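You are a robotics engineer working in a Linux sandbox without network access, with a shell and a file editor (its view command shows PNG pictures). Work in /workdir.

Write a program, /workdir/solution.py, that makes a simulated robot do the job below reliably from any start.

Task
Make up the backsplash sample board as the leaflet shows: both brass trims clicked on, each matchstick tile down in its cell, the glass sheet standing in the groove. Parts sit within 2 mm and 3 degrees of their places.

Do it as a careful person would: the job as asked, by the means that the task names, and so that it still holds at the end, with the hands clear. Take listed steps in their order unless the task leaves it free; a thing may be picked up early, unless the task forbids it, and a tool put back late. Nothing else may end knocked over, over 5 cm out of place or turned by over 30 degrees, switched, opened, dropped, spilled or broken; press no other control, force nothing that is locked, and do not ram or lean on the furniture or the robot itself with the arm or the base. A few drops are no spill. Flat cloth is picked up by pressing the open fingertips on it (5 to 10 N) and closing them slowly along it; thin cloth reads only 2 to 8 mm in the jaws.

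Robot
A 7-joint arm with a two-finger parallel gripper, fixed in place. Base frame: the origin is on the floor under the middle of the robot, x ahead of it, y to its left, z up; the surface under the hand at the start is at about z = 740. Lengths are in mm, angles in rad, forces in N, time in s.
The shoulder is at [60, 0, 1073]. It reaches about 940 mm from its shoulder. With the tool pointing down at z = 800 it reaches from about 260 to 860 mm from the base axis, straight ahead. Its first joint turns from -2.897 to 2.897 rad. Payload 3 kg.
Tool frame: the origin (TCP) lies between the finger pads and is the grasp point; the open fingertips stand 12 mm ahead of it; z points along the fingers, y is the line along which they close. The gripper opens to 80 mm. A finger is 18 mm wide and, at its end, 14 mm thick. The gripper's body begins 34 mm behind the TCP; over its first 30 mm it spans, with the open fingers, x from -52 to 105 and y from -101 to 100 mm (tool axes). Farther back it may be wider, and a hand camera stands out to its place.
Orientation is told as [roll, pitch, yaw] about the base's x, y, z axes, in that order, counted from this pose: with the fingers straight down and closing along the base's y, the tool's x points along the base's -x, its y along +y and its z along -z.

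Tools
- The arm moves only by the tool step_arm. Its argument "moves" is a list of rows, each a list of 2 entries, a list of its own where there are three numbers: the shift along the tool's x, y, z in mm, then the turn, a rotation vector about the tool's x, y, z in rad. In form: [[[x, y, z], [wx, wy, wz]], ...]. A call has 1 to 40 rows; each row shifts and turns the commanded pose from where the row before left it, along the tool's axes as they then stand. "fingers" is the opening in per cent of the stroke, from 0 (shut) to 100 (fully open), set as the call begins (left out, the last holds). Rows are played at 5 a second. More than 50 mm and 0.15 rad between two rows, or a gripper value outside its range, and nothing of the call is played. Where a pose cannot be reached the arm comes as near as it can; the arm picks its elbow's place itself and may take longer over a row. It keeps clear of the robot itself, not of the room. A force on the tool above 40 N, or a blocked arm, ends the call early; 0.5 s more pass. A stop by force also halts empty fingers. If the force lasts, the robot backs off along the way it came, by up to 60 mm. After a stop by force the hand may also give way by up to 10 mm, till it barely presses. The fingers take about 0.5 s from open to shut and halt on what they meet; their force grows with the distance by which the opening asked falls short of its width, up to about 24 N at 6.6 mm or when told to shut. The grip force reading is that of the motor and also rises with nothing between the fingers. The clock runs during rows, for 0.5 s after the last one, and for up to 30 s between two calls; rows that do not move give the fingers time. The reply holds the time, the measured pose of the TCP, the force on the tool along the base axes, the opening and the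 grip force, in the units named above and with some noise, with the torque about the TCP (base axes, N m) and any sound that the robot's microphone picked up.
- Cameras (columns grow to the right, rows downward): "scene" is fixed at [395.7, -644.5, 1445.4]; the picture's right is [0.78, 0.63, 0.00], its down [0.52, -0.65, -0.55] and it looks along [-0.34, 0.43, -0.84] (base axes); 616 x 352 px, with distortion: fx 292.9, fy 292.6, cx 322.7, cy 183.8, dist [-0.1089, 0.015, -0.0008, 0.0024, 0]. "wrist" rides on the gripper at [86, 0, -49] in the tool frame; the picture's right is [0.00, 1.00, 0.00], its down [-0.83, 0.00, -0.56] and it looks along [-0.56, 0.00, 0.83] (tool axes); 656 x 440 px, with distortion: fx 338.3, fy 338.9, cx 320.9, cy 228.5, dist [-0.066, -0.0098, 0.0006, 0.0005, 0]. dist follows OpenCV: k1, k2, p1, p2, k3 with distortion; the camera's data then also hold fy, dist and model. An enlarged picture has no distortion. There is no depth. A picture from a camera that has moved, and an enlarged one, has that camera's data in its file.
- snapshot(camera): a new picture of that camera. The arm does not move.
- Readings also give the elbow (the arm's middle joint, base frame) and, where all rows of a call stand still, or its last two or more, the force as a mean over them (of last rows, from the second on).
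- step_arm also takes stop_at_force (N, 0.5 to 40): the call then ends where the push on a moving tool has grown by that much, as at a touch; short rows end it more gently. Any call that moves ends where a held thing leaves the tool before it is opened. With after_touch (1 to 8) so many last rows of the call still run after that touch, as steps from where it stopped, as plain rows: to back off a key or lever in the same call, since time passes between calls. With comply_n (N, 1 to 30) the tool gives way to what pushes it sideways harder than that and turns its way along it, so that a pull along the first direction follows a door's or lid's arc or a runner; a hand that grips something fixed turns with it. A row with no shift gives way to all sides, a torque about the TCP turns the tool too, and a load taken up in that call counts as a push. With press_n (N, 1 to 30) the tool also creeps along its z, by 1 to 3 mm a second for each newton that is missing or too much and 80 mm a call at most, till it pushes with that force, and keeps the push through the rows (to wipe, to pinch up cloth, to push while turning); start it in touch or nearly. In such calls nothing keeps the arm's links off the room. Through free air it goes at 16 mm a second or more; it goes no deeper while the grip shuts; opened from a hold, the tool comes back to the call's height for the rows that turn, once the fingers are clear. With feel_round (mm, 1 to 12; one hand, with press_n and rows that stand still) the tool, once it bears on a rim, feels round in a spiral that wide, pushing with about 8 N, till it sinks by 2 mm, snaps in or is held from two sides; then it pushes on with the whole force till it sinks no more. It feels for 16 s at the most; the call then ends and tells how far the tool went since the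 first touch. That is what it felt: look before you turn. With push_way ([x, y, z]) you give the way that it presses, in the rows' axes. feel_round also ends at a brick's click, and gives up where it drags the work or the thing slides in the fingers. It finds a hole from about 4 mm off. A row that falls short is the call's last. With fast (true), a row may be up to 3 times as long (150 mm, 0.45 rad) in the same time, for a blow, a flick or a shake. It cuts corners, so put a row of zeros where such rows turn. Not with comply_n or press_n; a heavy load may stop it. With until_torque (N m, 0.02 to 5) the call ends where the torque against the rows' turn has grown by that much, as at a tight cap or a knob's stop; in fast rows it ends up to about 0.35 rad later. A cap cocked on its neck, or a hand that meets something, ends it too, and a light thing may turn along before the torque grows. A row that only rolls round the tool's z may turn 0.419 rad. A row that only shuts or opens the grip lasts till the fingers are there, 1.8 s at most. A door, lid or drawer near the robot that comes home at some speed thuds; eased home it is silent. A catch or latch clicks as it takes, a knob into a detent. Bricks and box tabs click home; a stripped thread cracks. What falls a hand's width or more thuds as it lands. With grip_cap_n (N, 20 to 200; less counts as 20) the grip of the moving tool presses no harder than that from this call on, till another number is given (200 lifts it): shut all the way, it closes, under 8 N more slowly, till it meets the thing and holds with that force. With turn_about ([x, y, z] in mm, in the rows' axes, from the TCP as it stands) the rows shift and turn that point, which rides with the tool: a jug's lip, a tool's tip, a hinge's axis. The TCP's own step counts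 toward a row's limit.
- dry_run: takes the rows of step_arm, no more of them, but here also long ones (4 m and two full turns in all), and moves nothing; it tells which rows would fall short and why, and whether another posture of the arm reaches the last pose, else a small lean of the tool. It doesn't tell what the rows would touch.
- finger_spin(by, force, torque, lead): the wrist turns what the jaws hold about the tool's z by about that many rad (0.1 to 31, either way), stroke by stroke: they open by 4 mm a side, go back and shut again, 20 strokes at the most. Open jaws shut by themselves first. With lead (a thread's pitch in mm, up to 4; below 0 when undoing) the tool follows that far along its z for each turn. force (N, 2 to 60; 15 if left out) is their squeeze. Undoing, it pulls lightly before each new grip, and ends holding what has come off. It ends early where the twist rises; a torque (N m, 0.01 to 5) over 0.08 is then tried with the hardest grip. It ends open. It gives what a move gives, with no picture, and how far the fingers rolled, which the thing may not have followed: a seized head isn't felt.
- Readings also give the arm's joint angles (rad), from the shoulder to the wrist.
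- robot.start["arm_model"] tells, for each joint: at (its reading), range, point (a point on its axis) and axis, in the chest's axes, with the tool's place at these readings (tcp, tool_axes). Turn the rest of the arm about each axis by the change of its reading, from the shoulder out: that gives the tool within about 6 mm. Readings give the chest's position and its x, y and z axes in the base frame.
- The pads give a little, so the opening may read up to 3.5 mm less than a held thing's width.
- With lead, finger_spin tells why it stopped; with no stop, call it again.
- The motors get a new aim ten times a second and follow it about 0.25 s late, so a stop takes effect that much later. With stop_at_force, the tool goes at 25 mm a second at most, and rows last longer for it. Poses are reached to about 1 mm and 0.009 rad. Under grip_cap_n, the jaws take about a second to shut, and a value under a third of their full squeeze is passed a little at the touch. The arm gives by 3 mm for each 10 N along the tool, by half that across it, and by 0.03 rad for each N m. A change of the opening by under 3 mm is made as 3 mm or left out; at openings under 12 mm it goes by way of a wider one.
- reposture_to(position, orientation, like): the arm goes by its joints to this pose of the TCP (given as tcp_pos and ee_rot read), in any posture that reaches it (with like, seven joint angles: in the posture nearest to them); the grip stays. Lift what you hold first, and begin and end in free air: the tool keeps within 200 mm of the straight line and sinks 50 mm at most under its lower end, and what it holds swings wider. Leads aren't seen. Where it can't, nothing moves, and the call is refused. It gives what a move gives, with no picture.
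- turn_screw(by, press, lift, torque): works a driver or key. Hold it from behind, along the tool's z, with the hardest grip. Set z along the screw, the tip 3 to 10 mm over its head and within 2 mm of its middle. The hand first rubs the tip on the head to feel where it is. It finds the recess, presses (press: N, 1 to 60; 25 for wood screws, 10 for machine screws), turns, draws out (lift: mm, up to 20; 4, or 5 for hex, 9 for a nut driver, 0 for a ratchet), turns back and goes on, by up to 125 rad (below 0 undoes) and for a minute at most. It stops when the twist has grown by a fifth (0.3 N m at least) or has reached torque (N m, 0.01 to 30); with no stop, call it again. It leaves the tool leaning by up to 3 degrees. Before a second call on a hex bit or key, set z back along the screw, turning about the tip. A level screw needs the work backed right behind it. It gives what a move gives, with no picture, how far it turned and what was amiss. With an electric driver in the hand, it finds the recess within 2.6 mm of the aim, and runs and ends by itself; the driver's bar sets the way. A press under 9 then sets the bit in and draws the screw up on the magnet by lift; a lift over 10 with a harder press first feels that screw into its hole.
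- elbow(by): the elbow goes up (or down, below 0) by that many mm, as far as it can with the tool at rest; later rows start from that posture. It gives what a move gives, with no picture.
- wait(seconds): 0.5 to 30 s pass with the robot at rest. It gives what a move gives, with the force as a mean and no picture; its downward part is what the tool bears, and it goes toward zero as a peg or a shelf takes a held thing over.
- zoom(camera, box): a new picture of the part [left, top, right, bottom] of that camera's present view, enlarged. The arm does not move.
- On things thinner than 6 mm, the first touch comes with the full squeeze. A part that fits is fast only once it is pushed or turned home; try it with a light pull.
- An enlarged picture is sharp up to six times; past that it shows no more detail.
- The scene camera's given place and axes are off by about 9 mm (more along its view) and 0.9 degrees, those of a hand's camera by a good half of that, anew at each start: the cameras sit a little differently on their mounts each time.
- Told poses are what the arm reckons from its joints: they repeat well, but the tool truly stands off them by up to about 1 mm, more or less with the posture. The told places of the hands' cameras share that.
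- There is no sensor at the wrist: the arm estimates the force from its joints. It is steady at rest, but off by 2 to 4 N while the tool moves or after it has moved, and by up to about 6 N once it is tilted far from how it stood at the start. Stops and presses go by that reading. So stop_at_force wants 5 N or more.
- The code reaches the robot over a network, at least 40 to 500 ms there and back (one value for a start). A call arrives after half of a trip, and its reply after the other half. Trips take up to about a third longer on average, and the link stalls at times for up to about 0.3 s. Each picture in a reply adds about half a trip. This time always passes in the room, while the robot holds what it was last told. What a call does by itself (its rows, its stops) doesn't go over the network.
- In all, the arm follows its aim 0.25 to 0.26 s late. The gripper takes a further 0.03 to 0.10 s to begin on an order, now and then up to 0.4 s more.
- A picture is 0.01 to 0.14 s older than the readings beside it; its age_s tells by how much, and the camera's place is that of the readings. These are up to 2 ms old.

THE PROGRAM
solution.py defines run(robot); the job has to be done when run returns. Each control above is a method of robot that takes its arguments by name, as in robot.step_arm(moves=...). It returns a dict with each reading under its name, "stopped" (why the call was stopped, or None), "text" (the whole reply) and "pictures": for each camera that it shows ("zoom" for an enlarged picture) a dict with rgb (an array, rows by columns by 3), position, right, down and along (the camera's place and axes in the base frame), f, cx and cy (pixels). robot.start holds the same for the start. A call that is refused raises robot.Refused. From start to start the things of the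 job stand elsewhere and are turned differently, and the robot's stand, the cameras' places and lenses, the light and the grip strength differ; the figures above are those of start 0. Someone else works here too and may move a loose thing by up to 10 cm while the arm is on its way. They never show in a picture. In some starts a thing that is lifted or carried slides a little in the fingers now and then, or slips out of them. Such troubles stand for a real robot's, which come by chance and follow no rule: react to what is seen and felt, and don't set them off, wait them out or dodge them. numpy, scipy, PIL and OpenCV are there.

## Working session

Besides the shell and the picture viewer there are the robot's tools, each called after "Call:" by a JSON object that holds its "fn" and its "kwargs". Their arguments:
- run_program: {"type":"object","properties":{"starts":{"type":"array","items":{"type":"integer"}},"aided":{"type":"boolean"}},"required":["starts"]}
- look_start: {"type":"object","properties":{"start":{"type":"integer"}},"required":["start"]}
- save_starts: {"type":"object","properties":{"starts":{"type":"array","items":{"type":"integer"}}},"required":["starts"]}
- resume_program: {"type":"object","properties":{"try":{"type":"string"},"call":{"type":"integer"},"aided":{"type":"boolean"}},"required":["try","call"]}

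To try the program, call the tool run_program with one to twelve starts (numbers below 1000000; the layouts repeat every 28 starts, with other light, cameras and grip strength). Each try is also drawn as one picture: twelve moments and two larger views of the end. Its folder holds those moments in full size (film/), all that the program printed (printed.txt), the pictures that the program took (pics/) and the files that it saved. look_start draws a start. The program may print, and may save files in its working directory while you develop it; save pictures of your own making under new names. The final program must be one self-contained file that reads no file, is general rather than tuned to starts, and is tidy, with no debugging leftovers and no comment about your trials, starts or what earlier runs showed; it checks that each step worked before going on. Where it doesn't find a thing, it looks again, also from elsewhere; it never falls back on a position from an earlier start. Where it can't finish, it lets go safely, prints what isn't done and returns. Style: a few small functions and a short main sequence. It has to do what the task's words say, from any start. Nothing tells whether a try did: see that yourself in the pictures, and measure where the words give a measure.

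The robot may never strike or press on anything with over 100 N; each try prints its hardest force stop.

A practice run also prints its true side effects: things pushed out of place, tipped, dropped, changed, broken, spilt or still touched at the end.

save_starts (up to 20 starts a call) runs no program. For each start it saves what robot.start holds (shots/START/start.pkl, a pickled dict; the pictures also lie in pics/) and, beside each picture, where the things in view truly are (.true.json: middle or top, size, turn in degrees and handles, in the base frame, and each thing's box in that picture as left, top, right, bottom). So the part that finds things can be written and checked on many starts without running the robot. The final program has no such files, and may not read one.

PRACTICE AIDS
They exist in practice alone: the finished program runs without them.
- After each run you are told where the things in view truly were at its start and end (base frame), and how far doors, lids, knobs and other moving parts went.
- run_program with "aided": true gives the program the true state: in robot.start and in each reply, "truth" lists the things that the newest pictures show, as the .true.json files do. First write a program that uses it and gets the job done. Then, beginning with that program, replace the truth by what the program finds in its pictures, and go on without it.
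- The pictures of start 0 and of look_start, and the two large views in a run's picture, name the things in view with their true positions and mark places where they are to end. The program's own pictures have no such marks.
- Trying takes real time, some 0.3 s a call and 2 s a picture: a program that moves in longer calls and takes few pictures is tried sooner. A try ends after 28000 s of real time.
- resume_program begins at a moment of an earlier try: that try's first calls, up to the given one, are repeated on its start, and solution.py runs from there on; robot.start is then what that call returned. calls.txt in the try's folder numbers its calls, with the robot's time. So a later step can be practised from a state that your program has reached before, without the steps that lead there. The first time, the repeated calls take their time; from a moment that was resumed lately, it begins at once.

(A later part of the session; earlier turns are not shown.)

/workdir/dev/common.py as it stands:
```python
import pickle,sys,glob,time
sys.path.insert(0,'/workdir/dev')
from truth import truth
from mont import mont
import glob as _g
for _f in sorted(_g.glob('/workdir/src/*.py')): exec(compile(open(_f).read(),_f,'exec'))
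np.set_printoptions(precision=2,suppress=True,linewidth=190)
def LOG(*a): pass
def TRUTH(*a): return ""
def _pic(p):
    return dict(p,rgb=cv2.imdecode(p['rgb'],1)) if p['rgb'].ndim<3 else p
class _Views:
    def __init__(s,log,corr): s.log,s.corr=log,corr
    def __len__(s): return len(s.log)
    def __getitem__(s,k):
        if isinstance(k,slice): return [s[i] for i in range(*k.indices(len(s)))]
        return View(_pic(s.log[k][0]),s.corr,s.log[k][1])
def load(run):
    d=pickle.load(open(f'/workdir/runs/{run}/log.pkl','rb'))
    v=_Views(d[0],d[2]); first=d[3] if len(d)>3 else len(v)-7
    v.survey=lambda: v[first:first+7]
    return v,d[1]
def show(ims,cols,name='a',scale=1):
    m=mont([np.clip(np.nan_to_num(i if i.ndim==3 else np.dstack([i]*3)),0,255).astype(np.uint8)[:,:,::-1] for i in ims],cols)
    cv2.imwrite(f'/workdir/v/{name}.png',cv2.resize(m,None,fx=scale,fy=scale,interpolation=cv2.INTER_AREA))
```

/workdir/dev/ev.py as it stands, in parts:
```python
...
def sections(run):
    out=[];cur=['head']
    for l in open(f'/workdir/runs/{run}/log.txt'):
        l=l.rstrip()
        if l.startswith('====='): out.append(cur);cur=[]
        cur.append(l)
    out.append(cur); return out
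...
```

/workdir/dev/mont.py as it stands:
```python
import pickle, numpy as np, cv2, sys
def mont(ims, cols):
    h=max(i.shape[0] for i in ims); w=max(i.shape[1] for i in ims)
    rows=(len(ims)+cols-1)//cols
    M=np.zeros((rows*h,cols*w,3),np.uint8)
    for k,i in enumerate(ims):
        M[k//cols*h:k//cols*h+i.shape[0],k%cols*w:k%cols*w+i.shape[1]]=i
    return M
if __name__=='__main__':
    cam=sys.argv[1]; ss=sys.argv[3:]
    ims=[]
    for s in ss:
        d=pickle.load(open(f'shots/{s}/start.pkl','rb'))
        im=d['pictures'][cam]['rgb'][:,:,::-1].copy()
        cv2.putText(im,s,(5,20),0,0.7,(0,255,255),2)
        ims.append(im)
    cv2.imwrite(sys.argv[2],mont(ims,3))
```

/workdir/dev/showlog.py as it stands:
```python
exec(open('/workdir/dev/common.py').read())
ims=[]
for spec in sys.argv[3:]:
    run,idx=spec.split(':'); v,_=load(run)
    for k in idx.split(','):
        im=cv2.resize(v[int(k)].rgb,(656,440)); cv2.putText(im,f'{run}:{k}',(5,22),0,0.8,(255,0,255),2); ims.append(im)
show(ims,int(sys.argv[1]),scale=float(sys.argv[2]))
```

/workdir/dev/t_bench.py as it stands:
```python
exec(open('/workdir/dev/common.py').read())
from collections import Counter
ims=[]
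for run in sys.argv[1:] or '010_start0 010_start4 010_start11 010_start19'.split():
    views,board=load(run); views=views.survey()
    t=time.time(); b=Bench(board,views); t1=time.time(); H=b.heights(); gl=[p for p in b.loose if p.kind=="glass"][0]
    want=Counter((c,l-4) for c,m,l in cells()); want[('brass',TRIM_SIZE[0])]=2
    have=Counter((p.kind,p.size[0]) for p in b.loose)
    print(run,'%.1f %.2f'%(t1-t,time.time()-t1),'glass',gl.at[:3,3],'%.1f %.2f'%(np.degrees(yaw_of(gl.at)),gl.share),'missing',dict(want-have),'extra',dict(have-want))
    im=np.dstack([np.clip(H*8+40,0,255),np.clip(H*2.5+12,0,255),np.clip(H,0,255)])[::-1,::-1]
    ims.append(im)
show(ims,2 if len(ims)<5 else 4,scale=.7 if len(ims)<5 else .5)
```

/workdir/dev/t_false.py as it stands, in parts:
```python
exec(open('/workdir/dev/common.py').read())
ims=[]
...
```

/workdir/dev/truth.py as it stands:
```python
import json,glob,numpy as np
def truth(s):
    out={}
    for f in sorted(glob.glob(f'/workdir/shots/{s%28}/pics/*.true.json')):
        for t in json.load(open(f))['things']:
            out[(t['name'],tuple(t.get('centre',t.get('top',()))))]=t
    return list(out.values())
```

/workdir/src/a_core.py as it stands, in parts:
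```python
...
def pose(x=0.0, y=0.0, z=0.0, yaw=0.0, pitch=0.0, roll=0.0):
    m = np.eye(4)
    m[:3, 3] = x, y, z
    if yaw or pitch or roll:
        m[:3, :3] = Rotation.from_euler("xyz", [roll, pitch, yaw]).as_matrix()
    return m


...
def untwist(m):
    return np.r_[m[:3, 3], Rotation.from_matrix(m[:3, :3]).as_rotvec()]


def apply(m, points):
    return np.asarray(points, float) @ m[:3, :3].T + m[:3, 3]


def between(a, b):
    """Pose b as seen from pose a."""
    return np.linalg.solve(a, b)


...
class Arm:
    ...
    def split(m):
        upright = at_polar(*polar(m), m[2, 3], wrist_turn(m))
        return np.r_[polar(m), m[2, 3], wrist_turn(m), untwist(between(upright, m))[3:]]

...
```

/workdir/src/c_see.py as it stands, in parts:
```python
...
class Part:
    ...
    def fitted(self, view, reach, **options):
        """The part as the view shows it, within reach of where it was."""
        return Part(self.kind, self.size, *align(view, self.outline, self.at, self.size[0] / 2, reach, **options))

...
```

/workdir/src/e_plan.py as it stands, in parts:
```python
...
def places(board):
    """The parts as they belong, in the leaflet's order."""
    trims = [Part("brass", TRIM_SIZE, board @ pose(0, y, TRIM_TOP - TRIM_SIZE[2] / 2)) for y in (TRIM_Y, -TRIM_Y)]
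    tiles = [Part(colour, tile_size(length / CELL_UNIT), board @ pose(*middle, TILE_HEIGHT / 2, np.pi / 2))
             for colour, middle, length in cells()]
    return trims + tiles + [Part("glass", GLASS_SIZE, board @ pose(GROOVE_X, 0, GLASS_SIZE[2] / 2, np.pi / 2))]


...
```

```bash
cd /workdir && python dev/ev.py 018_start3:0 22; python dev/ev.py 018_start3:1 16;  python dev/ev.py 018_start3:4,9,11,12 10; for s in 0 1 2 3 4 5 6 7 8 9 10 11; do grep "glass seen" runs/018_start$s/log.txt | tail -1 | cut -c12-;  grep "final glass" runs/018_start$s/log.txt; done | paste - - | tr -s ' '
```

```text
018_start3 ===== 0 brass 114.5 call 30
grip [787.09 200.73] 754.29 [0. 0.] 13.8 27.8 turn 1.16
v15 hover (([-0.22, 1.59, 0.23]), (0.96)) | true medium [-126.7 39.3 -1. ] yaw 6 tilt 0
gripped 13.8 12.7 35.9 0.12
v16 in hand [ -0.64 0.4 -13.9 ] [-0.64 0.4 ] 0.98 | true medium [-126.7 38.3 -15.6] yaw 6 tilt 0
 EVENT 38 72.4 None stopped in row 4: the held thing left the tool; the commanded pose is now the measured one [786.2, 201.0, 831.9] 0.0
TROUBLE the arm did not get where it was sent t: 72.4 | tcp_pos: [786.2, 201.0, 831.9] | ee_rot: [0.0, 0.003, 1.429] | force: [-0.5, -0.1, 1.4] | torque: [0.04, -0.19, -0
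grip [660.43 282.63] 663.62 [0. 0.] 13.8 27.8 turn 0.87
v17 hover (([-1.57, 0.26, 0.1 ]), (0.9)) | true long m [ 87.9 -62.7 -1. ] yaw -36 tilt 0
gripped 13.8 12.7 36.0 0.13
v18 in hand [ -0.58 0.45 -13.9 ] [-0.58 0.45] 0.95 | true long m [ 89.6 -63.3 -15.2] yaw -36 tilt 0
v19 in hand [ -0.57 0.4 -13.9 ] [ 0.01 -0.04] 0.96 | true short [-25.3 54.2 -51.8] yaw -11 tilt 0
down [-0.48 0.24 1.62] 780.5 [-0.4, -0.8, 1.9] True
 EVENT 55 96.2 snap None [582.2, 64.8, 785.4] 0.0
pressed 0.42 [-9.1, -0.1, 24.4] 1
v20 laid [-0.03 0.25 -0.07] 1.0 | true short [-25.7 54.1 -21.6] yaw -11 tilt 0
018_start3 ===== 1 brass 114.5 call 57
v21 slide [832.54 193.52 766.73] 796.41 by [-25.78 30.59] turn -0.39 tilt 0.35 refused 0
touched True -0.85
slid [0.8, -1.4, 6.2] None
v22 grip [804.97 221.35] 777.16 [0. 0.] 13.8 27.8 turn 1.15
v23 hover (([ 0.66, 1.65, -0.54]), (0.98)) | true long m [120.3 77.8 -1. ] yaw -43 tilt 0
gripped 13.8 12.7 36.3 -0.1
v24 in hand [ 0.38 0.54 -13.9 ] [0.38 0.54] 0.95 | true long m [119.5 77.5 -14.9] yaw -43 tilt 0
v25 in hand [ 0.61 0.5 -13.9 ] [ 0.24 -0.03] 0.93 | true short [ -23.3 -132.7 -100.2] yaw -69 tilt 0
down [-0.18 0.04 1.15] 785.02 [-1.0, 1.6, 2.2] False
pressed 8.27 [-1.4, 0.1, 2.4] 1
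v26 laid [ 0.78 0.81 -0.11] 0.71 | true short [ -24.8 -151.1 -21.6] yaw -69 tilt 0
v27 NOT SEATED [0.76 3.11 0.27] 0.85 | true short [ -24.8 -151.1 -21.6] yaw -69 tilt 0
slide [ 581.86 -165.01 795.61] 547.32 by [-1.01 -4.08] turn 1.88 tilt 0.35 refused 0
touched True -2.55
slid [-1.1, 1.0, 3.3] None
018_start3 ===== 4 blue 74.0 call 207
grip [605.34 167.01] 570.34 [0. 0.] 74.0 80.0 turn 1.31
v46 hover (([-1.1 , 0.16, -0.16]), (1.0)) | true medium [-0.3 0. 0. ] yaw -0 tilt 0
gripped 74.0 72.9 36.4 -0.66
v47 in hand [ 1.08 0.5 -11.9 ] [1.08 0.5 ] 1.0 | true medium [ -0.3 -0.6 -10.9] yaw -90 tilt 0
v48 in hand [ 0.94 0.69 -11.9 ] [-0.14 0.19] 0.95 | true medium [ 0.5 0.3 -10.9] yaw 90 tilt 0
down [-0.23 -1. 7.77] 785.6 [-0.8, -0.5, 3.1] True
pressed 7.77 [-1.9, 0.9, 0.5] 1
v49 laid [ 0.91 -1.03 -0.15] 0.61 | true medium [-0.4 -2.3 6. ] yaw 2 tilt 9
v50 NOT SEATED [-0.47 -1.81 1.63] 1.0 | true medium [-0.4 -2.3 6. ] yaw 2 tilt 9
018_start3 ===== 9 white 74.0 call 444
grip [729.82 82.57] 674.89 [0. 0.] 74.0 80.0 turn -0.15
v86 hover (([-0.7 , 0.31, -0.3 ]), (1.0)) | true medium [-1.6 -0.2 0. ] yaw -0 tilt 0
gripped 74.0 72.8 36.2 -0.04
v87 in hand [ 0.41 0.26 -11.9 ] [0.41 0.26] 1.0 | true medium [ 0.5 -0.5 -11.5] yaw 90 tilt 0
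v88 in hand [ 0.23 0.3 -11.9 ] [-0.19 0.04] 1.0 | true medium [ 0.9 -0.8 -11.1] yaw -90 tilt 0
down [0.43 0.14 7.37] 785.6 [-1.5, -0.4, 2.1] True
pressed 6.27 [-3.4, -0.2, 3.0] 1
v89 laid [-0.53 -1.14 0.1 ] 0.52 | true medium [ 0.5 -0.3 5. ] yaw 0 tilt 8
v90 NOT SEATED [ 1.14 -0.28 0.18] 0.8 | true medium [ 0.5 -0.3 5. ] yaw 0 tilt 8
018_start3 ===== 11 white 74.0 call 565
TROUBLE it can be neither gripped nor slid t: 983.6 | tcp_pos: [572.7, 14.8, 853.7] | ee_rot: [-0.002, 0.002, 1.565] | force: [-0.4, -0.4, 0.5] | torque: [-0.04, -0.04, -
TROUBLE it can be neither gripped nor slid t: 985.0 | tcp_pos: [572.7, 15.2, 890.0] | ee_rot: [-0.002, 0.002, 1.567] | force: [0.8, 0.7, -1.3] | torque: [-0.01, 0.02, -0.
TROUBLE it can be neither gripped nor slid t: 986.1 | tcp_pos: [572.6, 15.1, 909.4] | ee_rot: [-0.002, 0.0, 1.565] | force: [-1.0, 1.1, 0.1] | torque: [-0.12, -0.13, -0.0
TROUBLE it can be neither gripped nor slid t: 987.2 | tcp_pos: [573.2, 15.2, 929.2] | ee_rot: [-0.002, 0.002, 1.565] | force: [-0.1, 0.1, -1.1] | torque: [-0.04, -0.08, -
018_start3 ===== 12 teal 48.0 call 569
grip [555.74 119.5 ] 509.94 [0. 0.] 15.0 29.0 turn -0.43
v105 hover (([-0.7 , 0.03, 0.02]), (1.0)) | true short [ 0.4 -0.4 0. ] yaw 0 tilt 0
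gripped 15.0 13.9 35.7 0.13
v106 in hand [ 0.08 0.42 -11.9 ] [0.08 0.42] 0.95 | true short [ 1.2 -0.3 -12.2] yaw 0 tilt 0
v107 in hand [ -0.88 0.33 -11.9 ] [-0.96 -0.09] 0.75 | true short [ 0.9 0.3 -13.6] yaw -0 tilt 0
down [0.21 0.15 7.33] 784.0 [-0.6, 0.1, 0.6] True
pressed 7.53 [-2.1, -0.5, 2.5] 1
v108 laid [-0.32 0.54 0.23] 0.52 | true short [ 0.5 -2.3 5. ] yaw 2 tilt 12
v109 NOT SEATED [ 1.15 -1.67 2.77] 0.97 | true short [ 0.5 -2.3 5. ] yaw 2 tilt 12
[665.97 0.15 806. ] [0.41 0.03 0.17] 0.69 full [-0.14 -0.85 -1.14 0. -0.16 0.19] 0.97	final glass [-0.05 0.05 0.08] 0.98
[ 505.08 -434.73 806. ] [ 0.32 -0.54 0.1 ] 1.0 full [ 0.31 -0.6 -0.14 0. -0.1 0.13] 1.0	final glass [ 0.29 -0.02 0.03] 0.98
[619.03 -1. 806. ] [ 0.03 -4.37 0.11] 0.62 full [ 0.58 -4.9 -0.71 0. 1.83 -1.35] 0.83	final glass [-0.11 -4.07 -0.03] 0.78
[663.64 -47.94 806. ] [ 1.76 0.49 -0.13] 0.71 full [ 1.71 0.61 0.1 -0. -0.48 0.17] 0.72	final glass [-0.15 0.46 -0.23] 0.74
[608.45 -1.29 806. ] [-1.06 5.86 -0.01] 0.78 full [-1.33 5.37 -0.67 0. -0.09 0.02] 0.81	final glass [-2.98 3.55 1.34] 0.45
[663.92 -51.27 806. ] [0.14 0.46 0.12] 0.72 full [-0.32 -0.26 -1.02 0. -0.17 0.26] 1.0	final glass [-0.74 0.3 0.1 ] 0.97
[615.81 -49.94 806. ] [ 0.59 -0.42 -0.11] 0.71 full [-0.02 -1.24 -1.06 -0. -0.42 0.13] 1.0	final glass [-0.12 -0.04 -0.08] 0.98
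[615.74 -0.78 806. ] [-1.44 -0.45 -0.06] 0.91 full [-1.7 -0.93 -0.77 -0. -0.06 0.04] 1.0	final glass [-1.58 -0.13 -0.06] 0.98
[614.24 46.72 806. ] [-1.66 0.16 -0.34] 0.71 full [-2.16 0.94 0.96 -0. -0.37 -0.21] 0.72	final glass [-2.59 0.36 -0.26] 0.78
[665.79 -51.3 806. ] [-1.13 0.17 0.21] 0.74 full [-1.55 -0.44 -0.84 0. -0.2 0.35] 1.0	final glass [-1.53 0.86 0.23] 0.98
[665.15 -2.79 806. ] [-1.76 -0.06 0.01] 0.86 full [-1.53 -0.57 -0.7 0. -0.13 0.13] 0.98	final glass [-1.75 -0.18 0.02] 1.0
[576.07 506.99 806. ] [ 0.76 -0.19 0.08] 0.71 full [ 0.1 -1.23 -1.29 0. -0.37 0.16] 1.0	final glass [ 0.66 -1.41 0.04] 0.97
```

```bash
cd /workdir && python dev/showlog.py 3 0.75 018_start2:104,105 018_start4:123,124 018_start3:22,24,27 018_start0:33,73
```

```text
(no output)
```

View /workdir/v/a.png

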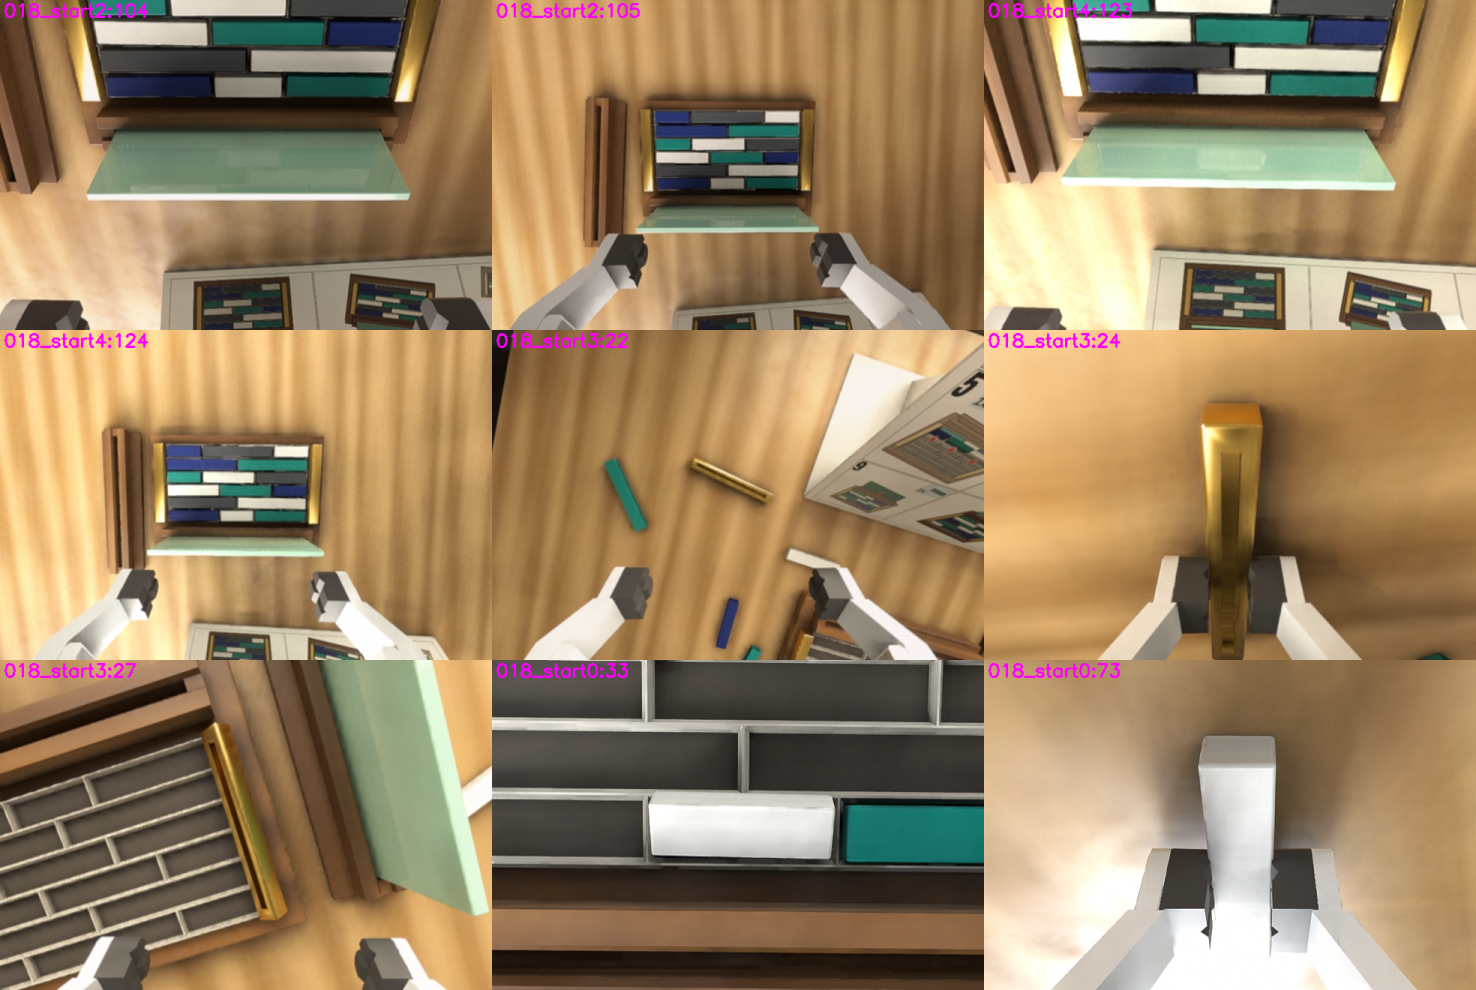

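```bash
cd /workdir && cat > dev/t_glass.py <<'E'
exec(open('/workdir/dev/common.py').read())
for run in sys.argv[1:]:
    run=run.split('/')[-1]; views,board=load(run); G=places(board); g=G[-1]; out=[]
    for v in views[-2:]:
        T=[p.fitted(v,3.0) for p in G[2:18]]
        off=np.median([between(p.at,t.at)[:2,3] for p,t in zip(G[2:18],T) if t.share>.7],axis=0)
        best=None
        for lean in (-.06,-.03,0,.03,.06):
            at=g.at@pose(z=-45)@pose(roll=lean)@pose(z=45)
            s=replace(g,at=at).fitted(v,0,refine='xyzrpw',windows=(3,2,1.2,.7))
            if best is None or s.share>best.share: best=s
        d=untwist(between(g.at,best.at)); top=apply(between(g.at,best.at),[0,0,45])
        out.append(f'tiles {off} glass {d*[1,1,1,57,57,57]} top {top[:2]-off} {best.share:.2f}')
    print(run[4:],' | '.join(out).replace('  ',' '))
E
python dev/t_glass.py runs/018_start{0..11}
python - <<'E'
import sys,re,numpy as np
sys.path.insert(0,'/workdir/dev')
from ev import sections
np.set_printoptions(precision=1,suppress=True,linewidth=200)
rows=[];pf=[]
for s in range(12):
    for sec in sections(f'018_start{s}')[1:]:
        L=[l for l in sec if not l.startswith('  view')]
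        for i,l in enumerate(L):
            if l.startswith('in hand') and 'brass' not in L[0]:
                f=lambda l:([np.array(x.split(),float) for x in re.findall(r'\[(.*?)\]',l)],float(l.split(']')[2].split()[0]))
                a,sh=f(l)
                if L[i+1].startswith('PICK') : pf.append((s,L[0].split()[2],sh))
                if L[i+1].startswith('in hand') and len(a)==3:
                    b,sh2=f(L[i+1]); span=float(L[i-1].split()[1])
                    if len(b)==3: rows.append((s,int(L[0].split()[1]),span,a[0][0]-a[2][0],b[0][0]-b[2][0],b[1][0],b[1][1],b[2][0]-a[2][0],b[2][2]-a[2][2],sh,sh2,float(L[i+1].split()[-1])))
R=np.array(rows); print(len(R),'x err first',R[:,3].mean(),R[:,3].std(),'second',R[:,4].mean(),R[:,4].std())
print('s k span err1 err2 dx dy truedx truedz sh1 sh2 tilt'); np.set_printoptions(precision=2)
print(R[(np.abs(R[:,5])>.6)|(R[:,10]<.8)|(np.abs(R[:,8])>1.5)|(R[:,11]>1)])
print([p for p in pf if p[0]!=0 or pf.index(p)<2])
E
```

```text
start0 tiles [ 0.67 -0.11] glass [-0.16 -0.97 -1.1 -0.24 -0.19 0.23] top [-0.98 -0.67] 0.97 | tiles [-0.68 0.53] glass [-0.49 -0.23 -0.98 -0.08 -0.38 0.24] top [-0.11 -0.7 ] 1.00
start1 tiles [-0.31 -0.5 ] glass [ 0.32 -0.58 -0.17 0.07 -0.1  0.12] top [ 0.55 -0.14] 1.00 | tiles [-0.01 0.1 ] glass [ 0.2  0.04 0.36 -0.08 -0.13 0.08] top [0.12 0. ] 0.98
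start2 tiles [ 0.39 -0.12] glass [ 0.49 -2.52 -1.02 3.36 -0.01 -0.06] top [ 0.09 -5.05] 1.00 | tiles [-0.98 0.78] glass [-0.37 -1.72 -0.75 3.38 -0.05 -0.02] top [ 0.56 -5.17] 0.97
start3 tiles [ 0.89 -0.24] glass [ 0.91 -0.87 -1.65 -0.11 -0.32 -0.06] top [-0.23 -0.55] 0.98 | tiles [0.25 0.65] glass [ 0.43 -0.24 -1.28 -0.3 -0.29 -0.12] top [-0.06 -0.66] 0.97
start4 tiles [-0.37 -0.14] glass [-1.3  2.32 -0.64 -3.78 -0.13 0.1 ] top [-1.04 5.44] 1.00 | tiles [-0.83 0.79] glass [-1.54 2.76 -0.17 -3.47 -0.44 0.16] top [-1.06 4.7 ] 0.97
start5 tiles [ 0.39 -1.57] glass [-0.3 -0.1 -1.05 0.26 -0.09 0.21] top [-0.76 1.26] 1.00 | tiles [0.54 0.5 ] glass [-0.76 0.34 -0.07 0.12 -0.13 0.14] top [-1.4 -0.25] 0.97
start6 tiles [ 0.07 -0.59] glass [-0.01 -1.26 -1.03 -0.04 -0.45 0.13] top [-0.43 -0.65] 1.00 | tiles [-0.26 0.29] glass [-0.38 -0.29 -0.69 -0.13 -0.23 0.03] top [-0.3 -0.48] 0.98
start7 tiles [ 0.  -0.48] glass [-1.69 -0.91 -0.78 0.04 -0.01 0.01] top [-1.71 -0.46] 1.00 | tiles [-0.1  0.58] glass [-1.66 -0.32 -0.43 -0.09 -0.34 0.03] top [-1.83 -0.83] 0.98
start8 tiles [ 0.91 -0.15] glass [-1.04 -1.13 -1.51 -0.05 -0.32 -0.04] top [-2.2 -0.94] 1.00 | tiles [-0.3  0.43] glass [-1.97 -0.33 -1.46 -0.12 -0.18 -0.18] top [-1.81 -0.67] 1.00
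start9 tiles [ 0.35 -0.08] glass [-1.55 -0.38 -0.88 0.11 -0.16 0.32] top [-2.02 -0.39] 1.00 | tiles [0.46 1.12] glass [-1.56 0.78 0.  -0.11 -0.39 0.31] top [-2.33 -0.24] 0.98
start10 tiles [ 0.21 -0.41] glass [-1.54 -0.78 -0.66 -0.3 -0.3  0.25] top [-1.99 -0.14] 0.98 | tiles [-0.33 0.44] glass [-1.75 -0.25 0.03 -0.12 -0.32 0.09] top [-1.67 -0.59] 1.00
start11 tiles [-0.16 -0.9 ] glass [ 0.09 -1.29 -1.3 -0.1 -0.38 0.16] top [-0.05 -0.31] 1.00 | tiles [ 0.05 -0.98] glass [ 0.24 -1.82 -0.94 -0.12 -0.32 0.12] top [-0.06 -0.74] 0.97
186 x err first 0.01564516129032254 0.8991464667745439 second -0.16994623655913974 1.1625636748947394
s k span err1 err2 dx dy truedx truedz sh1 sh2 tilt
[[ 0.    2.   74.   -1.46 -4.11 -1.35  0.06  1.3  -1.8   0.86  0.84  0.  ]
 [ 0.    3.   48.   -0.75 -3.83 -1.58  1.24  1.5  -0.8   0.91  0.86  0.  ]
 [ 0.    5.   15.    1.11 -0.95 -0.96  0.03  1.1  -1.6   0.98  1.    0.  ]
 [ 0.    6.   15.    0.05  0.6   0.66  0.07  0.1   0.5   1.    0.97  0.  ]
 [ 0.   13.   15.   -0.14  0.74  0.49  0.09 -0.4  -2.1   0.9   0.93  4.  ]
 [ 0.   17.   15.    0.45 -2.68 -2.13  0.53  1.   -2.2   0.95  0.84  0.  ]
 [ 1.   12.   15.    0.56  1.89 -0.17  0.04 -1.5  -0.1   0.82  0.77  0.  ]
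 [ 1.   15.   15.   -0.82 -2.91 -2.39  0.18 -0.3  -2.    0.98  0.98  1.  ]
 [ 3.    6.   15.   -0.39 -0.62 -1.33 -0.08 -1.1  -3.2   0.98  0.8   1.  ]
 [ 3.    8.   15.    0.77 -1.7  -1.67 -0.11  0.8  -2.4   0.98  0.82  0.  ]
 [ 3.   10.   15.   -0.56 -0.72 -0.66 -0.02 -0.5  -1.2   0.95  0.73  0.  ]
 [ 3.   12.   15.   -1.12 -1.78 -0.96 -0.09 -0.3  -1.4   0.95  0.75  0.  ]
 [ 3.   13.   15.    0.11 -0.57 -0.97 -0.07 -0.3  -1.6   0.93  0.77  0.  ]
 [ 3.   15.   15.    1.37  0.59 -0.78  0.14  0.   -1.    1.    0.77  3.  ]
 [ 3.   16.   15.   -0.56  0.87  0.72 -0.07 -0.7   0.1   0.84  0.93  1.  ]
 [ 3.   17.   15.    0.36 -3.44 -3.19  0.19  0.6  -4.1   0.98  0.75  0.  ]
 [ 5.   17.   15.   -0.87  0.55  0.72  0.09 -0.7   1.1   0.95  0.98  0.  ]
 [ 6.   17.   15.   -0.2  -3.18 -2.08 -0.31  0.9  -2.4   0.82  0.8   0.  ]
 [ 7.    7.   15.   -1.67 -0.65  0.72 -0.07 -0.3  -0.2   0.95  0.95  0.  ]
 [ 8.    7.   15.   -1.38 -3.57 -2.09 -0.06  0.1  -1.9   0.93  0.8   1.  ]
 [ 8.    9.   15.   -0.21 -1.73 -1.22  0.05  0.3  -1.1   0.98  0.86  0.  ]
 [ 8.   10.   15.   -1.53  0.04  0.67  0.31 -0.9   0.7   1.    0.82  0.  ]
 [ 9.    9.   15.    0.87 -1.83 -1.4   0.02  1.3  -1.8   1.    0.89  1.  ]
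 [ 9.   10.   15.    0.92 -0.8  -0.72  0.03  1.   -0.1   0.94  0.94  1.  ]
 [ 9.   13.   15.    1.08 -2.19 -1.97  0.61  1.3  -2.2   0.97  0.85  0.  ]
 [ 9.   14.   15.    0.33 -1.83 -0.87 -0.27  1.3  -1.2   0.97  0.85  0.  ]]
[(0, 'white', 0.73), (0, 'white', 0.75), (0, 'white', 0.73), (0, 'white', 0.75), (0, 'white', 0.73), (0, 'white', 0.73), (0, 'white', 0.73), (0, 'white', 0.73), (0, 'white', 0.73), (0, 'white', 0.75), (0, 'white', 0.73), (0, 'white', 0.73), (0, 'white', 0.75), (0, 'white', 0.73), (0, 'white', 0.73), (0, 'white', 0.73), (0, 'white', 0.73), (0, 'white', 0.73), (0, 'white', 0.73), (0, 'white', 0.73), (0, 'white', 0.73), (0, 'white', 0.75), (0, 'white', 0.73), (0, 'white', 0.75), (0, 'white', 0.75), (0, 'white', 0.73), (0, 'white', 0.75), (0, 'white', 0.73), (0, 'white', 0.73), (0, 'white', 0.75), (0, 'white', 0.73), (0, 'white', 0.73), (0, 'white', 0.73), (0, 'white', 0.75), (0, 'white', 0.73), (0, 'white', 0.73), (0, 'white', 0.73), (0, 'white', 0.73), (0, 'white', 0.73), (0, 'white', 0.73), (0, 'white', 0.75), (0, 'white', 0.75), (0, 'white', 0.73), (0, 'white', 0.73), (0, 'white', 0.75), (0, 'white', 0.73), (0, 'white', 0.75), (0, 'white', 0.75), (0, 'white', 0.73), (1, 'white', 0.75), (1, 'white', 0.8), (2, 'white', 0.8), (2, 'teal', 0.8), (2, 'grey', 0.75), (2, 'grey', 0.75), (3, 'teal', 0.73), (4, 'teal', 0.73), (5, 'teal', 0.64), (5, 'teal', 0.59), (5, 'teal', 0.61), (5, 'teal', 0.77), (5, 'teal', 0.77), (7, 'grey', 0.8), (7, 'blue', 0.7), (8, 'teal', 0.8), (9, 'blue', 0.73), (9, 'blue', 0.77)]
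```

```bash
cd /workdir && python dev/ev.py 018_start4:17 14 | cut -c1-200; python dev/ev.py 018_start5:1 16| cut -c1-150; grep -h "40 N" runs/018_start{0,5,6}/log.txt | grep EVENT | cut -c1-250; python dev/t_bench.py 018_start{1,3,5,9,10,4} | cut -c1-170
```

```text
018_start4 ===== 17 blue 48.0 call 392
slide [264.31 -81.53 764.73] 219.97 by [ 65.26 -46.27] turn -0.5 tilt 0.35 refused 0
touched True -0.12
slid [-1.8, 1.3, 3.2] stopped in row 3: the force on the tool changed by as much as was asked; the commanded pose now lies on the row's line, as far along as the tool got
reposture [0.002, -0.234, 0.0, 2.47, -0.003, 0.899, 0.003] [-0.61 0.17 0.58 -0. -0. 0. ] None
v90 slide [263.65 -83.13 764.73] 219.96 by [ 65.8 -45.5] turn -0.48 tilt 0.35 refused 0
touched True -0.12
 EVENT 410 669.0 None stopped in row 3: the force on the tool passed its limit at 40 N (the readings are from after the stop); the commanded pose is now the measured one 
slid [-0.4, 0.8, 1.4] stopped in row 3: the force on the tool passed its limit at 40 N (the readings are from after the stop); the commanded pose is now the measured one
reposture [0.482, -0.248, -0.471, 2.456, -0.141, 0.913, 0.119] [ 0.74 0.85 0.12 0. 0. -0.01] None
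v91 slide [265.37 -85.84 764.73] 222.59 by [ 52.67 -60.21] turn -0.46 tilt 0.35 refused 0
touched True 0.12
 EVENT 422 691.8 None stopped in row 3: the force on the tool passed its limit at 40 N (the readings are from after the stop); the commanded pose is now the measured one 
slid [-0.4, 1.1, 0.0] stopped in row 3: the force on the tool passed its limit at 40 N (the readings are from after the stop); the commanded pose is now the measured one
018_start5 ===== 1 brass 114.5 call 50
slide [769.49 -77.32 766.73] 713.69 by [-24.68 20.37] turn 3.14 tilt 0.35 refused 0
touched True -0.12
slid [1.8, -3.0, 6.6] None
v19 grip [744.07 -58.05] 686.53 [0. 0.] 13.8 27.8 turn -1.13
v20 hover (([-0.48, -0.98, 0.3 ]), (0.88)) | true short [-110.8 32.1 -1. ] yaw 43 tilt 0
gripped 13.8 12.9 39.1 0.1
v21 in hand [ 0.51 -0.08 -13.9 ] [ 0.51 -0.08] 0.93 | true short [-109.5 33.3 -15.4] yaw 43 tilt 0
v22 in hand [ 0.74 0.01 -13.9 ] [0.23 0.09] 0.97 | true medium [ -29.6 -157.5 -108.8] yaw 85 tilt 0
down [0.03 1.01 0.54] 785.02 [-0.8, -0.2, -1.2] False
 EVENT 75 135.5 None stopped in row 1: the force on the tool passed its limit at 40 N (the readings are from after the stop); the commanded pose is no
pressed 15.76 [0.4, 0.6, -0.2] 1
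v23 laid [ 1.17 0.1 -0.01] 0.88 | true medium [ -31.1 -176.4 -21.6] yaw 85 tilt 0
v24 NOT SEATED [-3.86 0.71 0.08] 0.78 | true medium [ -31.1 -176.4 -21.6] yaw 85 tilt 0
slide [ 577.55 -169.17 803.09] 544.49 by [ 4.84 -0.9 ] turn 1.89 tilt 0.35 refused 0
touched False -4.0
  EVENT 1074 2518.5 None stopped in row 12: the force on the tool passed its limit at 40 N (the readings are from after the stop); the commanded pose is now the measured one [754.7, -77.1, 763.7] 0.0
  EVENT 75 135.5 None stopped in row 1: the force on the tool passed its limit at 40 N (the readings are from after the stop); the commanded pose is now the measured one [581.2, -164.3, 803.8] 0.0
  EVENT 319 526.0 None stopped in row 8: the force on the tool passed its limit at 40 N (the readings are from after the stop); the commanded pose is now the measured one [746.4, -153.6, 763.6] 0.0
018_start1 4.0 0.01 glass [ 345.45 -540.56  793.  ] -44.2 0.93 missing {} extra {('glass', 200.0): 1}
018_start3 4.0 0.01 glass [ 626.49 -231.83  793.  ] 0.1 1.00 missing {} extra {('white', 74.0): 1, ('glass', 200.0): 1}
018_start5 4.2 0.01 glass [ 623.58 -229.87  793.  ] -3.4 0.81 missing {} extra {('glass', 200.0): 1}
018_start9 3.8 0.01 glass [ 640.21 -243.68  793.  ] 5.1 0.00 missing {('blue', 74.0): 1} extra {('grey', 74.0): 1, ('glass', 200.0): 1}
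018_start10 4.3 0.01 glass [ 661.09 -210.26  793.  ] 2.3 0.00 missing {} extra {('glass', 200.0): 1}
018_start4 4.1 0.01 glass [ 566.25 -181.07  793.  ] -1.0 0.86 missing {} extra {('glass', 200.0): 1}
```

View /workdir/v/a.png

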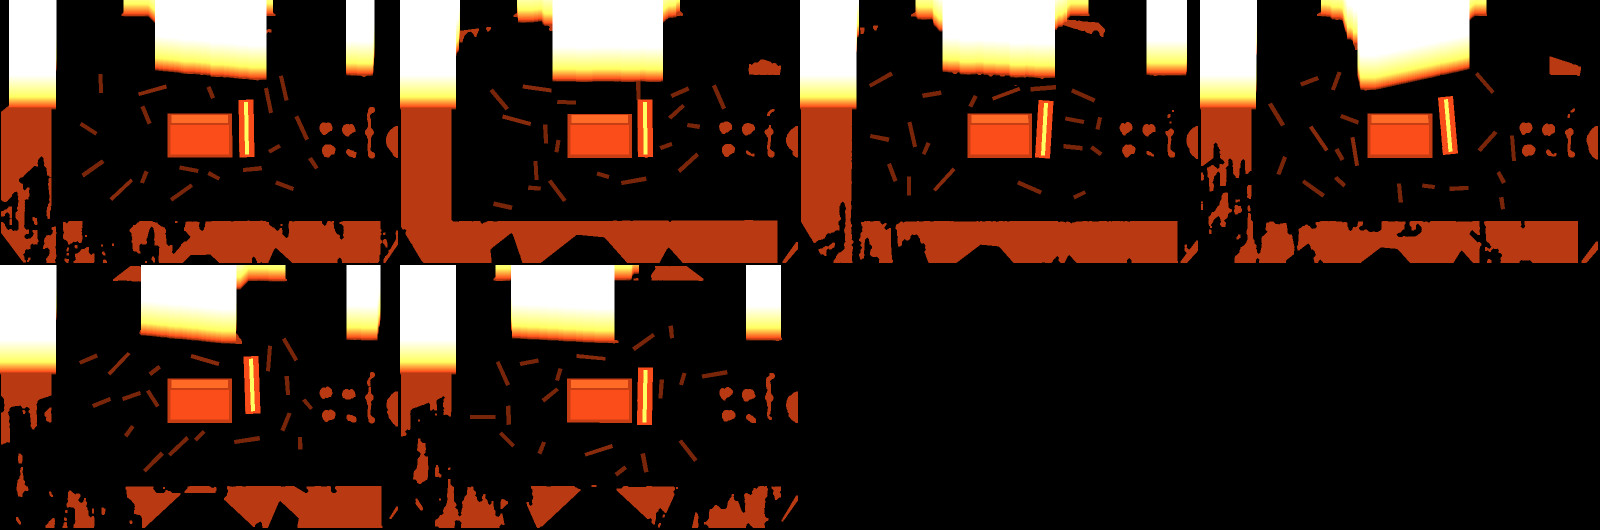

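```bash
cd /workdir && cat > dev/t_slides.py <<'E'
import sys,re,numpy as np
sys.path.insert(0,'/workdir/dev')
from ev import sections
np.set_printoptions(precision=0,suppress=True,linewidth=200)
for run in sys.argv[1:]:
    run=run.split('/')[-1]
    for sec in sections(run)[1:]:
        L=[l for l in sec if not l.startswith(('  ','repos'))]; n=0
        for i,l in enumerate(L):
            if l.startswith('slide'):
                a=[np.array(x.split(),float) for x in re.findall(r'\[(.*?)\]',l)]
                if a[0][2]>775: continue
                n+=1
                if 3<n<26: continue
                w=l.split(); turn=float(w[w.index('turn')+1]); tilt=float(w[w.index('tilt')+1])
                yaw=turn+np.arctan2(a[0][1],a[0][0]-60); rel=np.degrees((np.arctan2(a[1][1],a[1][0])-yaw+np.pi)%(2*np.pi)-np.pi)
                nx=next((m for m in L[i+1:] if m.startswith(('slide','grip '))),None)
                moved=np.array(re.findall(r'\[(.*?)\]',nx)[0].split(),float)[:2]-a[0][:2] if nx else None
                sl=L[i+2] if L[i+2].startswith('slid ') else ''
                print(run[4:],L[0].split()[1:4],'r%.0f t%.2f rel%.0f want'%(np.hypot(a[0][0]-60,a[0][1]),tilt,rel),a[1],'got',moved,sl[5:].split(']')[0], '40N' if '40 N' in sl else 'stop' if 'stopped' in sl else '', nx and nx[:4])
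E
python dev/t_slides.py runs/018_start{0..11} | tr -d "'" | tr -s ' '; grep "^slide" runs/018_start4/log.txt | tail -5;  grep "^grip " runs/018_start4/log.txt | tail -2
```

```text
start0 [14, blue, 100.0] r590 t0.35 rel0 want [ -9. -22.] got [-12. -27.] [0.7, 0.9, 6.4 grip
start0 [15, white, 48.0] r705 t0.28 rel62 want [17. 62.] got [-2. 9.] [1.0, -0.8, -0.5 slid
start0 [15, white, 48.0] r702 t0.18 rel71 want [ 8. 64.] got [21. 38.] [0.6, -0.3, 2.7 40N slid
start0 [15, white, 48.0] r716 t0.18 rel54 want [ 8. 22.] got [ 2. 15.] [-0.6, -2.6, 6.8 grip
start1 [5, white, 100.0] r743 t0.35 rel-30 want [-43. -22.] got None [3.8, 0.2, 6.0 None
start1 [8, teal, 74.0] r864 t0.55 rel15 want [-77. 42.] got [-79. 42.] [2.9, -0.9, 2.5 grip
start1 [14, blue, 100.0] r817 t0.35 rel119 want [-54. 16.] got [-49. 20.] [2.5, -0.4, 5.2 grip
start3 [1, brass, 114.5] r796 t0.35 rel138 want [-26. 31.] got [-28. 28.] [0.8, -1.4, 6.2 grip
start3 [8, teal, 74.0] r802 t0.55 rel103 want [-45. 33.] got [-30. 60.] slid
start3 [8, teal, 74.0] r749 t0.35 rel124 want [-79. -13.] got [-82. -17.] [0.1, -1.5, 5.3 grip
start3 [16, grey, 100.0] r871 t0.55 rel-15 want [-64. 82.] got [-63. 82.] [0.8, -0.9, 5.0 grip
start4 [1, brass, 114.5] r666 t0.35 rel-30 want [-39. 28.] got [-13. 15.] [-3.9, -1.2, 1.6 slid
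start4 [1, brass, 114.5] r654 t0.35 rel-30 want [-26. 18.] got [-27. 18.] [-1.4, -3.6, 5.5 grip
start4 [8, teal, 74.0] r587 t0.35 rel165 want [-25. -76.] got [-25. -81.] [-0.1, 2.3, 5.7 grip
start4 [15, white, 48.0] r817 t0.35 rel45 want [-38. 30.] got [-21. 17.] [-1.6, -2.4, 2.1 grip
start4 [17, blue, 48.0] r220 t0.35 rel15 want [ 65. -46.] got [-1. -2.] [-1.8, 1.3, 3.2 stop slid
start4 [17, blue, 48.0] r220 t0.35 rel15 want [ 66. -46.] got [ 2. -3.] [-0.4, 0.8, 1.4 40N slid
start4 [17, blue, 48.0] r223 t0.35 rel0 want [ 53. -60.] got [ 3. -2.] [-0.4, 1.1, 0.0 40N slid
start4 [17, blue, 48.0] r260 t0.35 rel-90 want [ 25. -31.] got [ 1. -1.] [0.2, 0.3, 8.2 stop slid
start4 [17, blue, 48.0] r262 t0.35 rel-90 want [ 25. -32.] got [ 1. -1.] [-1.9, -1.0, 0.9 40N slid
start4 [17, blue, 48.0] r263 t0.35 rel-90 want [ 24. -32.] got [6. 0.] [-1.4, 0.4, 1.0 40N grip
start5 [1, brass, 114.5] r714 t0.35 rel-33 want [-25. 20.] got [-25. 19.] [1.8, -3.0, 6.6 grip
start5 [13, teal, 100.0] r871 t0.70 rel0 want [-98. -55.] got [-96. -52.] [-0.5, -1.6, 6.4 grip
start5 [14, blue, 100.0] r799 t0.35 rel73 want [-14. 37.] got [-18. 36.] [-0.5, -3.3, 3.7 grip
start6 [15, white, 48.0] r713 t0.18 rel99 want [11. 71.] got [-8. 27.] [1.2, -1.9, -0.3 slid
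start6 [15, white, 48.0] r698 t0.18 rel55 want [19. 35.] got [ 5. 18.] [1.2, -3.6, 1.7 40N grip
start6 [16, grey, 100.0] r573 t0.35 rel-180 want [-16. -54.] got [-19. -59.] [2.5, 0.2, 5.9 grip
start7 [8, teal, 74.0] r821 t0.35 rel-30 want [-39. -7.] got [-43. -10.] [2.0, 2.3, 3.5 grip
start7 [16, grey, 100.0] r614 t0.35 rel-19 want [-21. -43.] got [-22. -48.] [-0.2, 3.6, 2.5 grip
start8 [10, grey, 74.0] r827 t0.35 rel-8 want [-49. -28.] got [-56. -28.] [-0.6, 1.8, 3.9 grip
start8 [14, blue, 100.0] r599 t0.35 rel-15 want [-21. -52.] got [-22. -54.] [1.3, 2.1, 8.8 grip
start8 [17, blue, 48.0] r703 t0.35 rel-27 want [-34. 22.] got [-27. 17.] [-4.3, -2.6, 10.3 grip
start9 [8, teal, 74.0] r823 t0.35 rel0 want [-52. -21.] got [-56. -20.] [2.2, 0.6, 4.4 grip
start9 [14, blue, 100.0] r845 t0.55 rel144 want [-76. 25.] got [-77. 25.] [-0.1, -1.0, 2.5 grip
start10 [1, brass, 114.5] r705 t0.35 rel-15 want [-27. 17.] got [-29. 17.] [1.6, 0.6, 1.2 grip
start10 [5, white, 100.0] r759 t0.35 rel110 want [-224. -60.] got [-114. -30.] [1.2, 2.0, 3.0 slid
start10 [5, white, 100.0] r667 t0.35 rel80 want [ 93. -25.] got None [-2.0, 2.1, 2.8 None
start10 [11, white, 74.0] r837 t0.35 rel-0 want [-66. -28.] got [-71. -31.] [0.7, 1.7, 4.8 grip
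start10 [16, grey, 100.0] r830 t0.35 rel90 want [-83. -48.] got [-85. -45.] [1.3, 1.6, 2.6 grip
start11 [1, brass, 114.5] r840 t0.35 rel-23 want [-39. -51.] got [-39. -53.] [2.4, 4.2, 5.4 grip
start11 [11, white, 74.0] r859 t0.55 rel-9 want [-87. -14.] got [-88. -14.] [3.2, -0.3, 5.7 grip
start11 [13, teal, 100.0] r862 t0.55 rel-0 want [-59. -65.] got [-61. -66.] [4.9, 0.7, 2.8 grip
start11 [14, blue, 100.0] r700 t0.35 rel165 want [ 41. -59.] got [ 46. -61.] [3.4, 3.8, 4.8 grip
start11 [15, white, 48.0] r852 t0.59 rel137 want [-62. -63.] got [-38. -42.] [3.6, 1.0, -2.2 slid
start11 [15, white, 48.0] r801 t0.18 rel45 want [-40. 2.] got [-27. 3.] [2.1, 2.5, 2.9 grip
start11 [17, blue, 48.0] r846 t0.35 rel15 want [-44. -57.] got [-40. -49.] [2.0, 3.8, 5.3 grip
slide [ 285.65 -120.74  764.73] 255.92 by [ 29.45 -37.9 ] turn 1.15 tilt 0.35 refused 0
slide [ 287.61 -123.55  764.73] 258.98 by [ 31.96 -24.05] turn 1.16 tilt 0.35 refused 0
slide [ 289.19 -123.8   764.73] 260.49 by [ 24.76 -31.42] turn 1.16 tilt 0.35 refused 0
slide [ 289.7  -125.18  764.73] 261.6 by [ 24.53 -31.59] turn 1.16 tilt 0.35 refused 0
slide [ 290.39 -126.2   764.73] 262.69 by [ 24.39 -31.7 ] turn 1.16 tilt 0.35 refused 0
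grip [ 296.32 -126.02] 267.82 [8. 0.] 15.0 29.0 turn -0.41 q [0.096, -0.089, -0.635, 2.496, -0.051, 1.215, 0.044]
grip [ 563.13 -181.59] 534.9 [0. 0.] 6.0 20.0 turn 0.34 q [-0.389, 0.017, 0.164, 2.262, -0.005, 0.867, 1.37]
```

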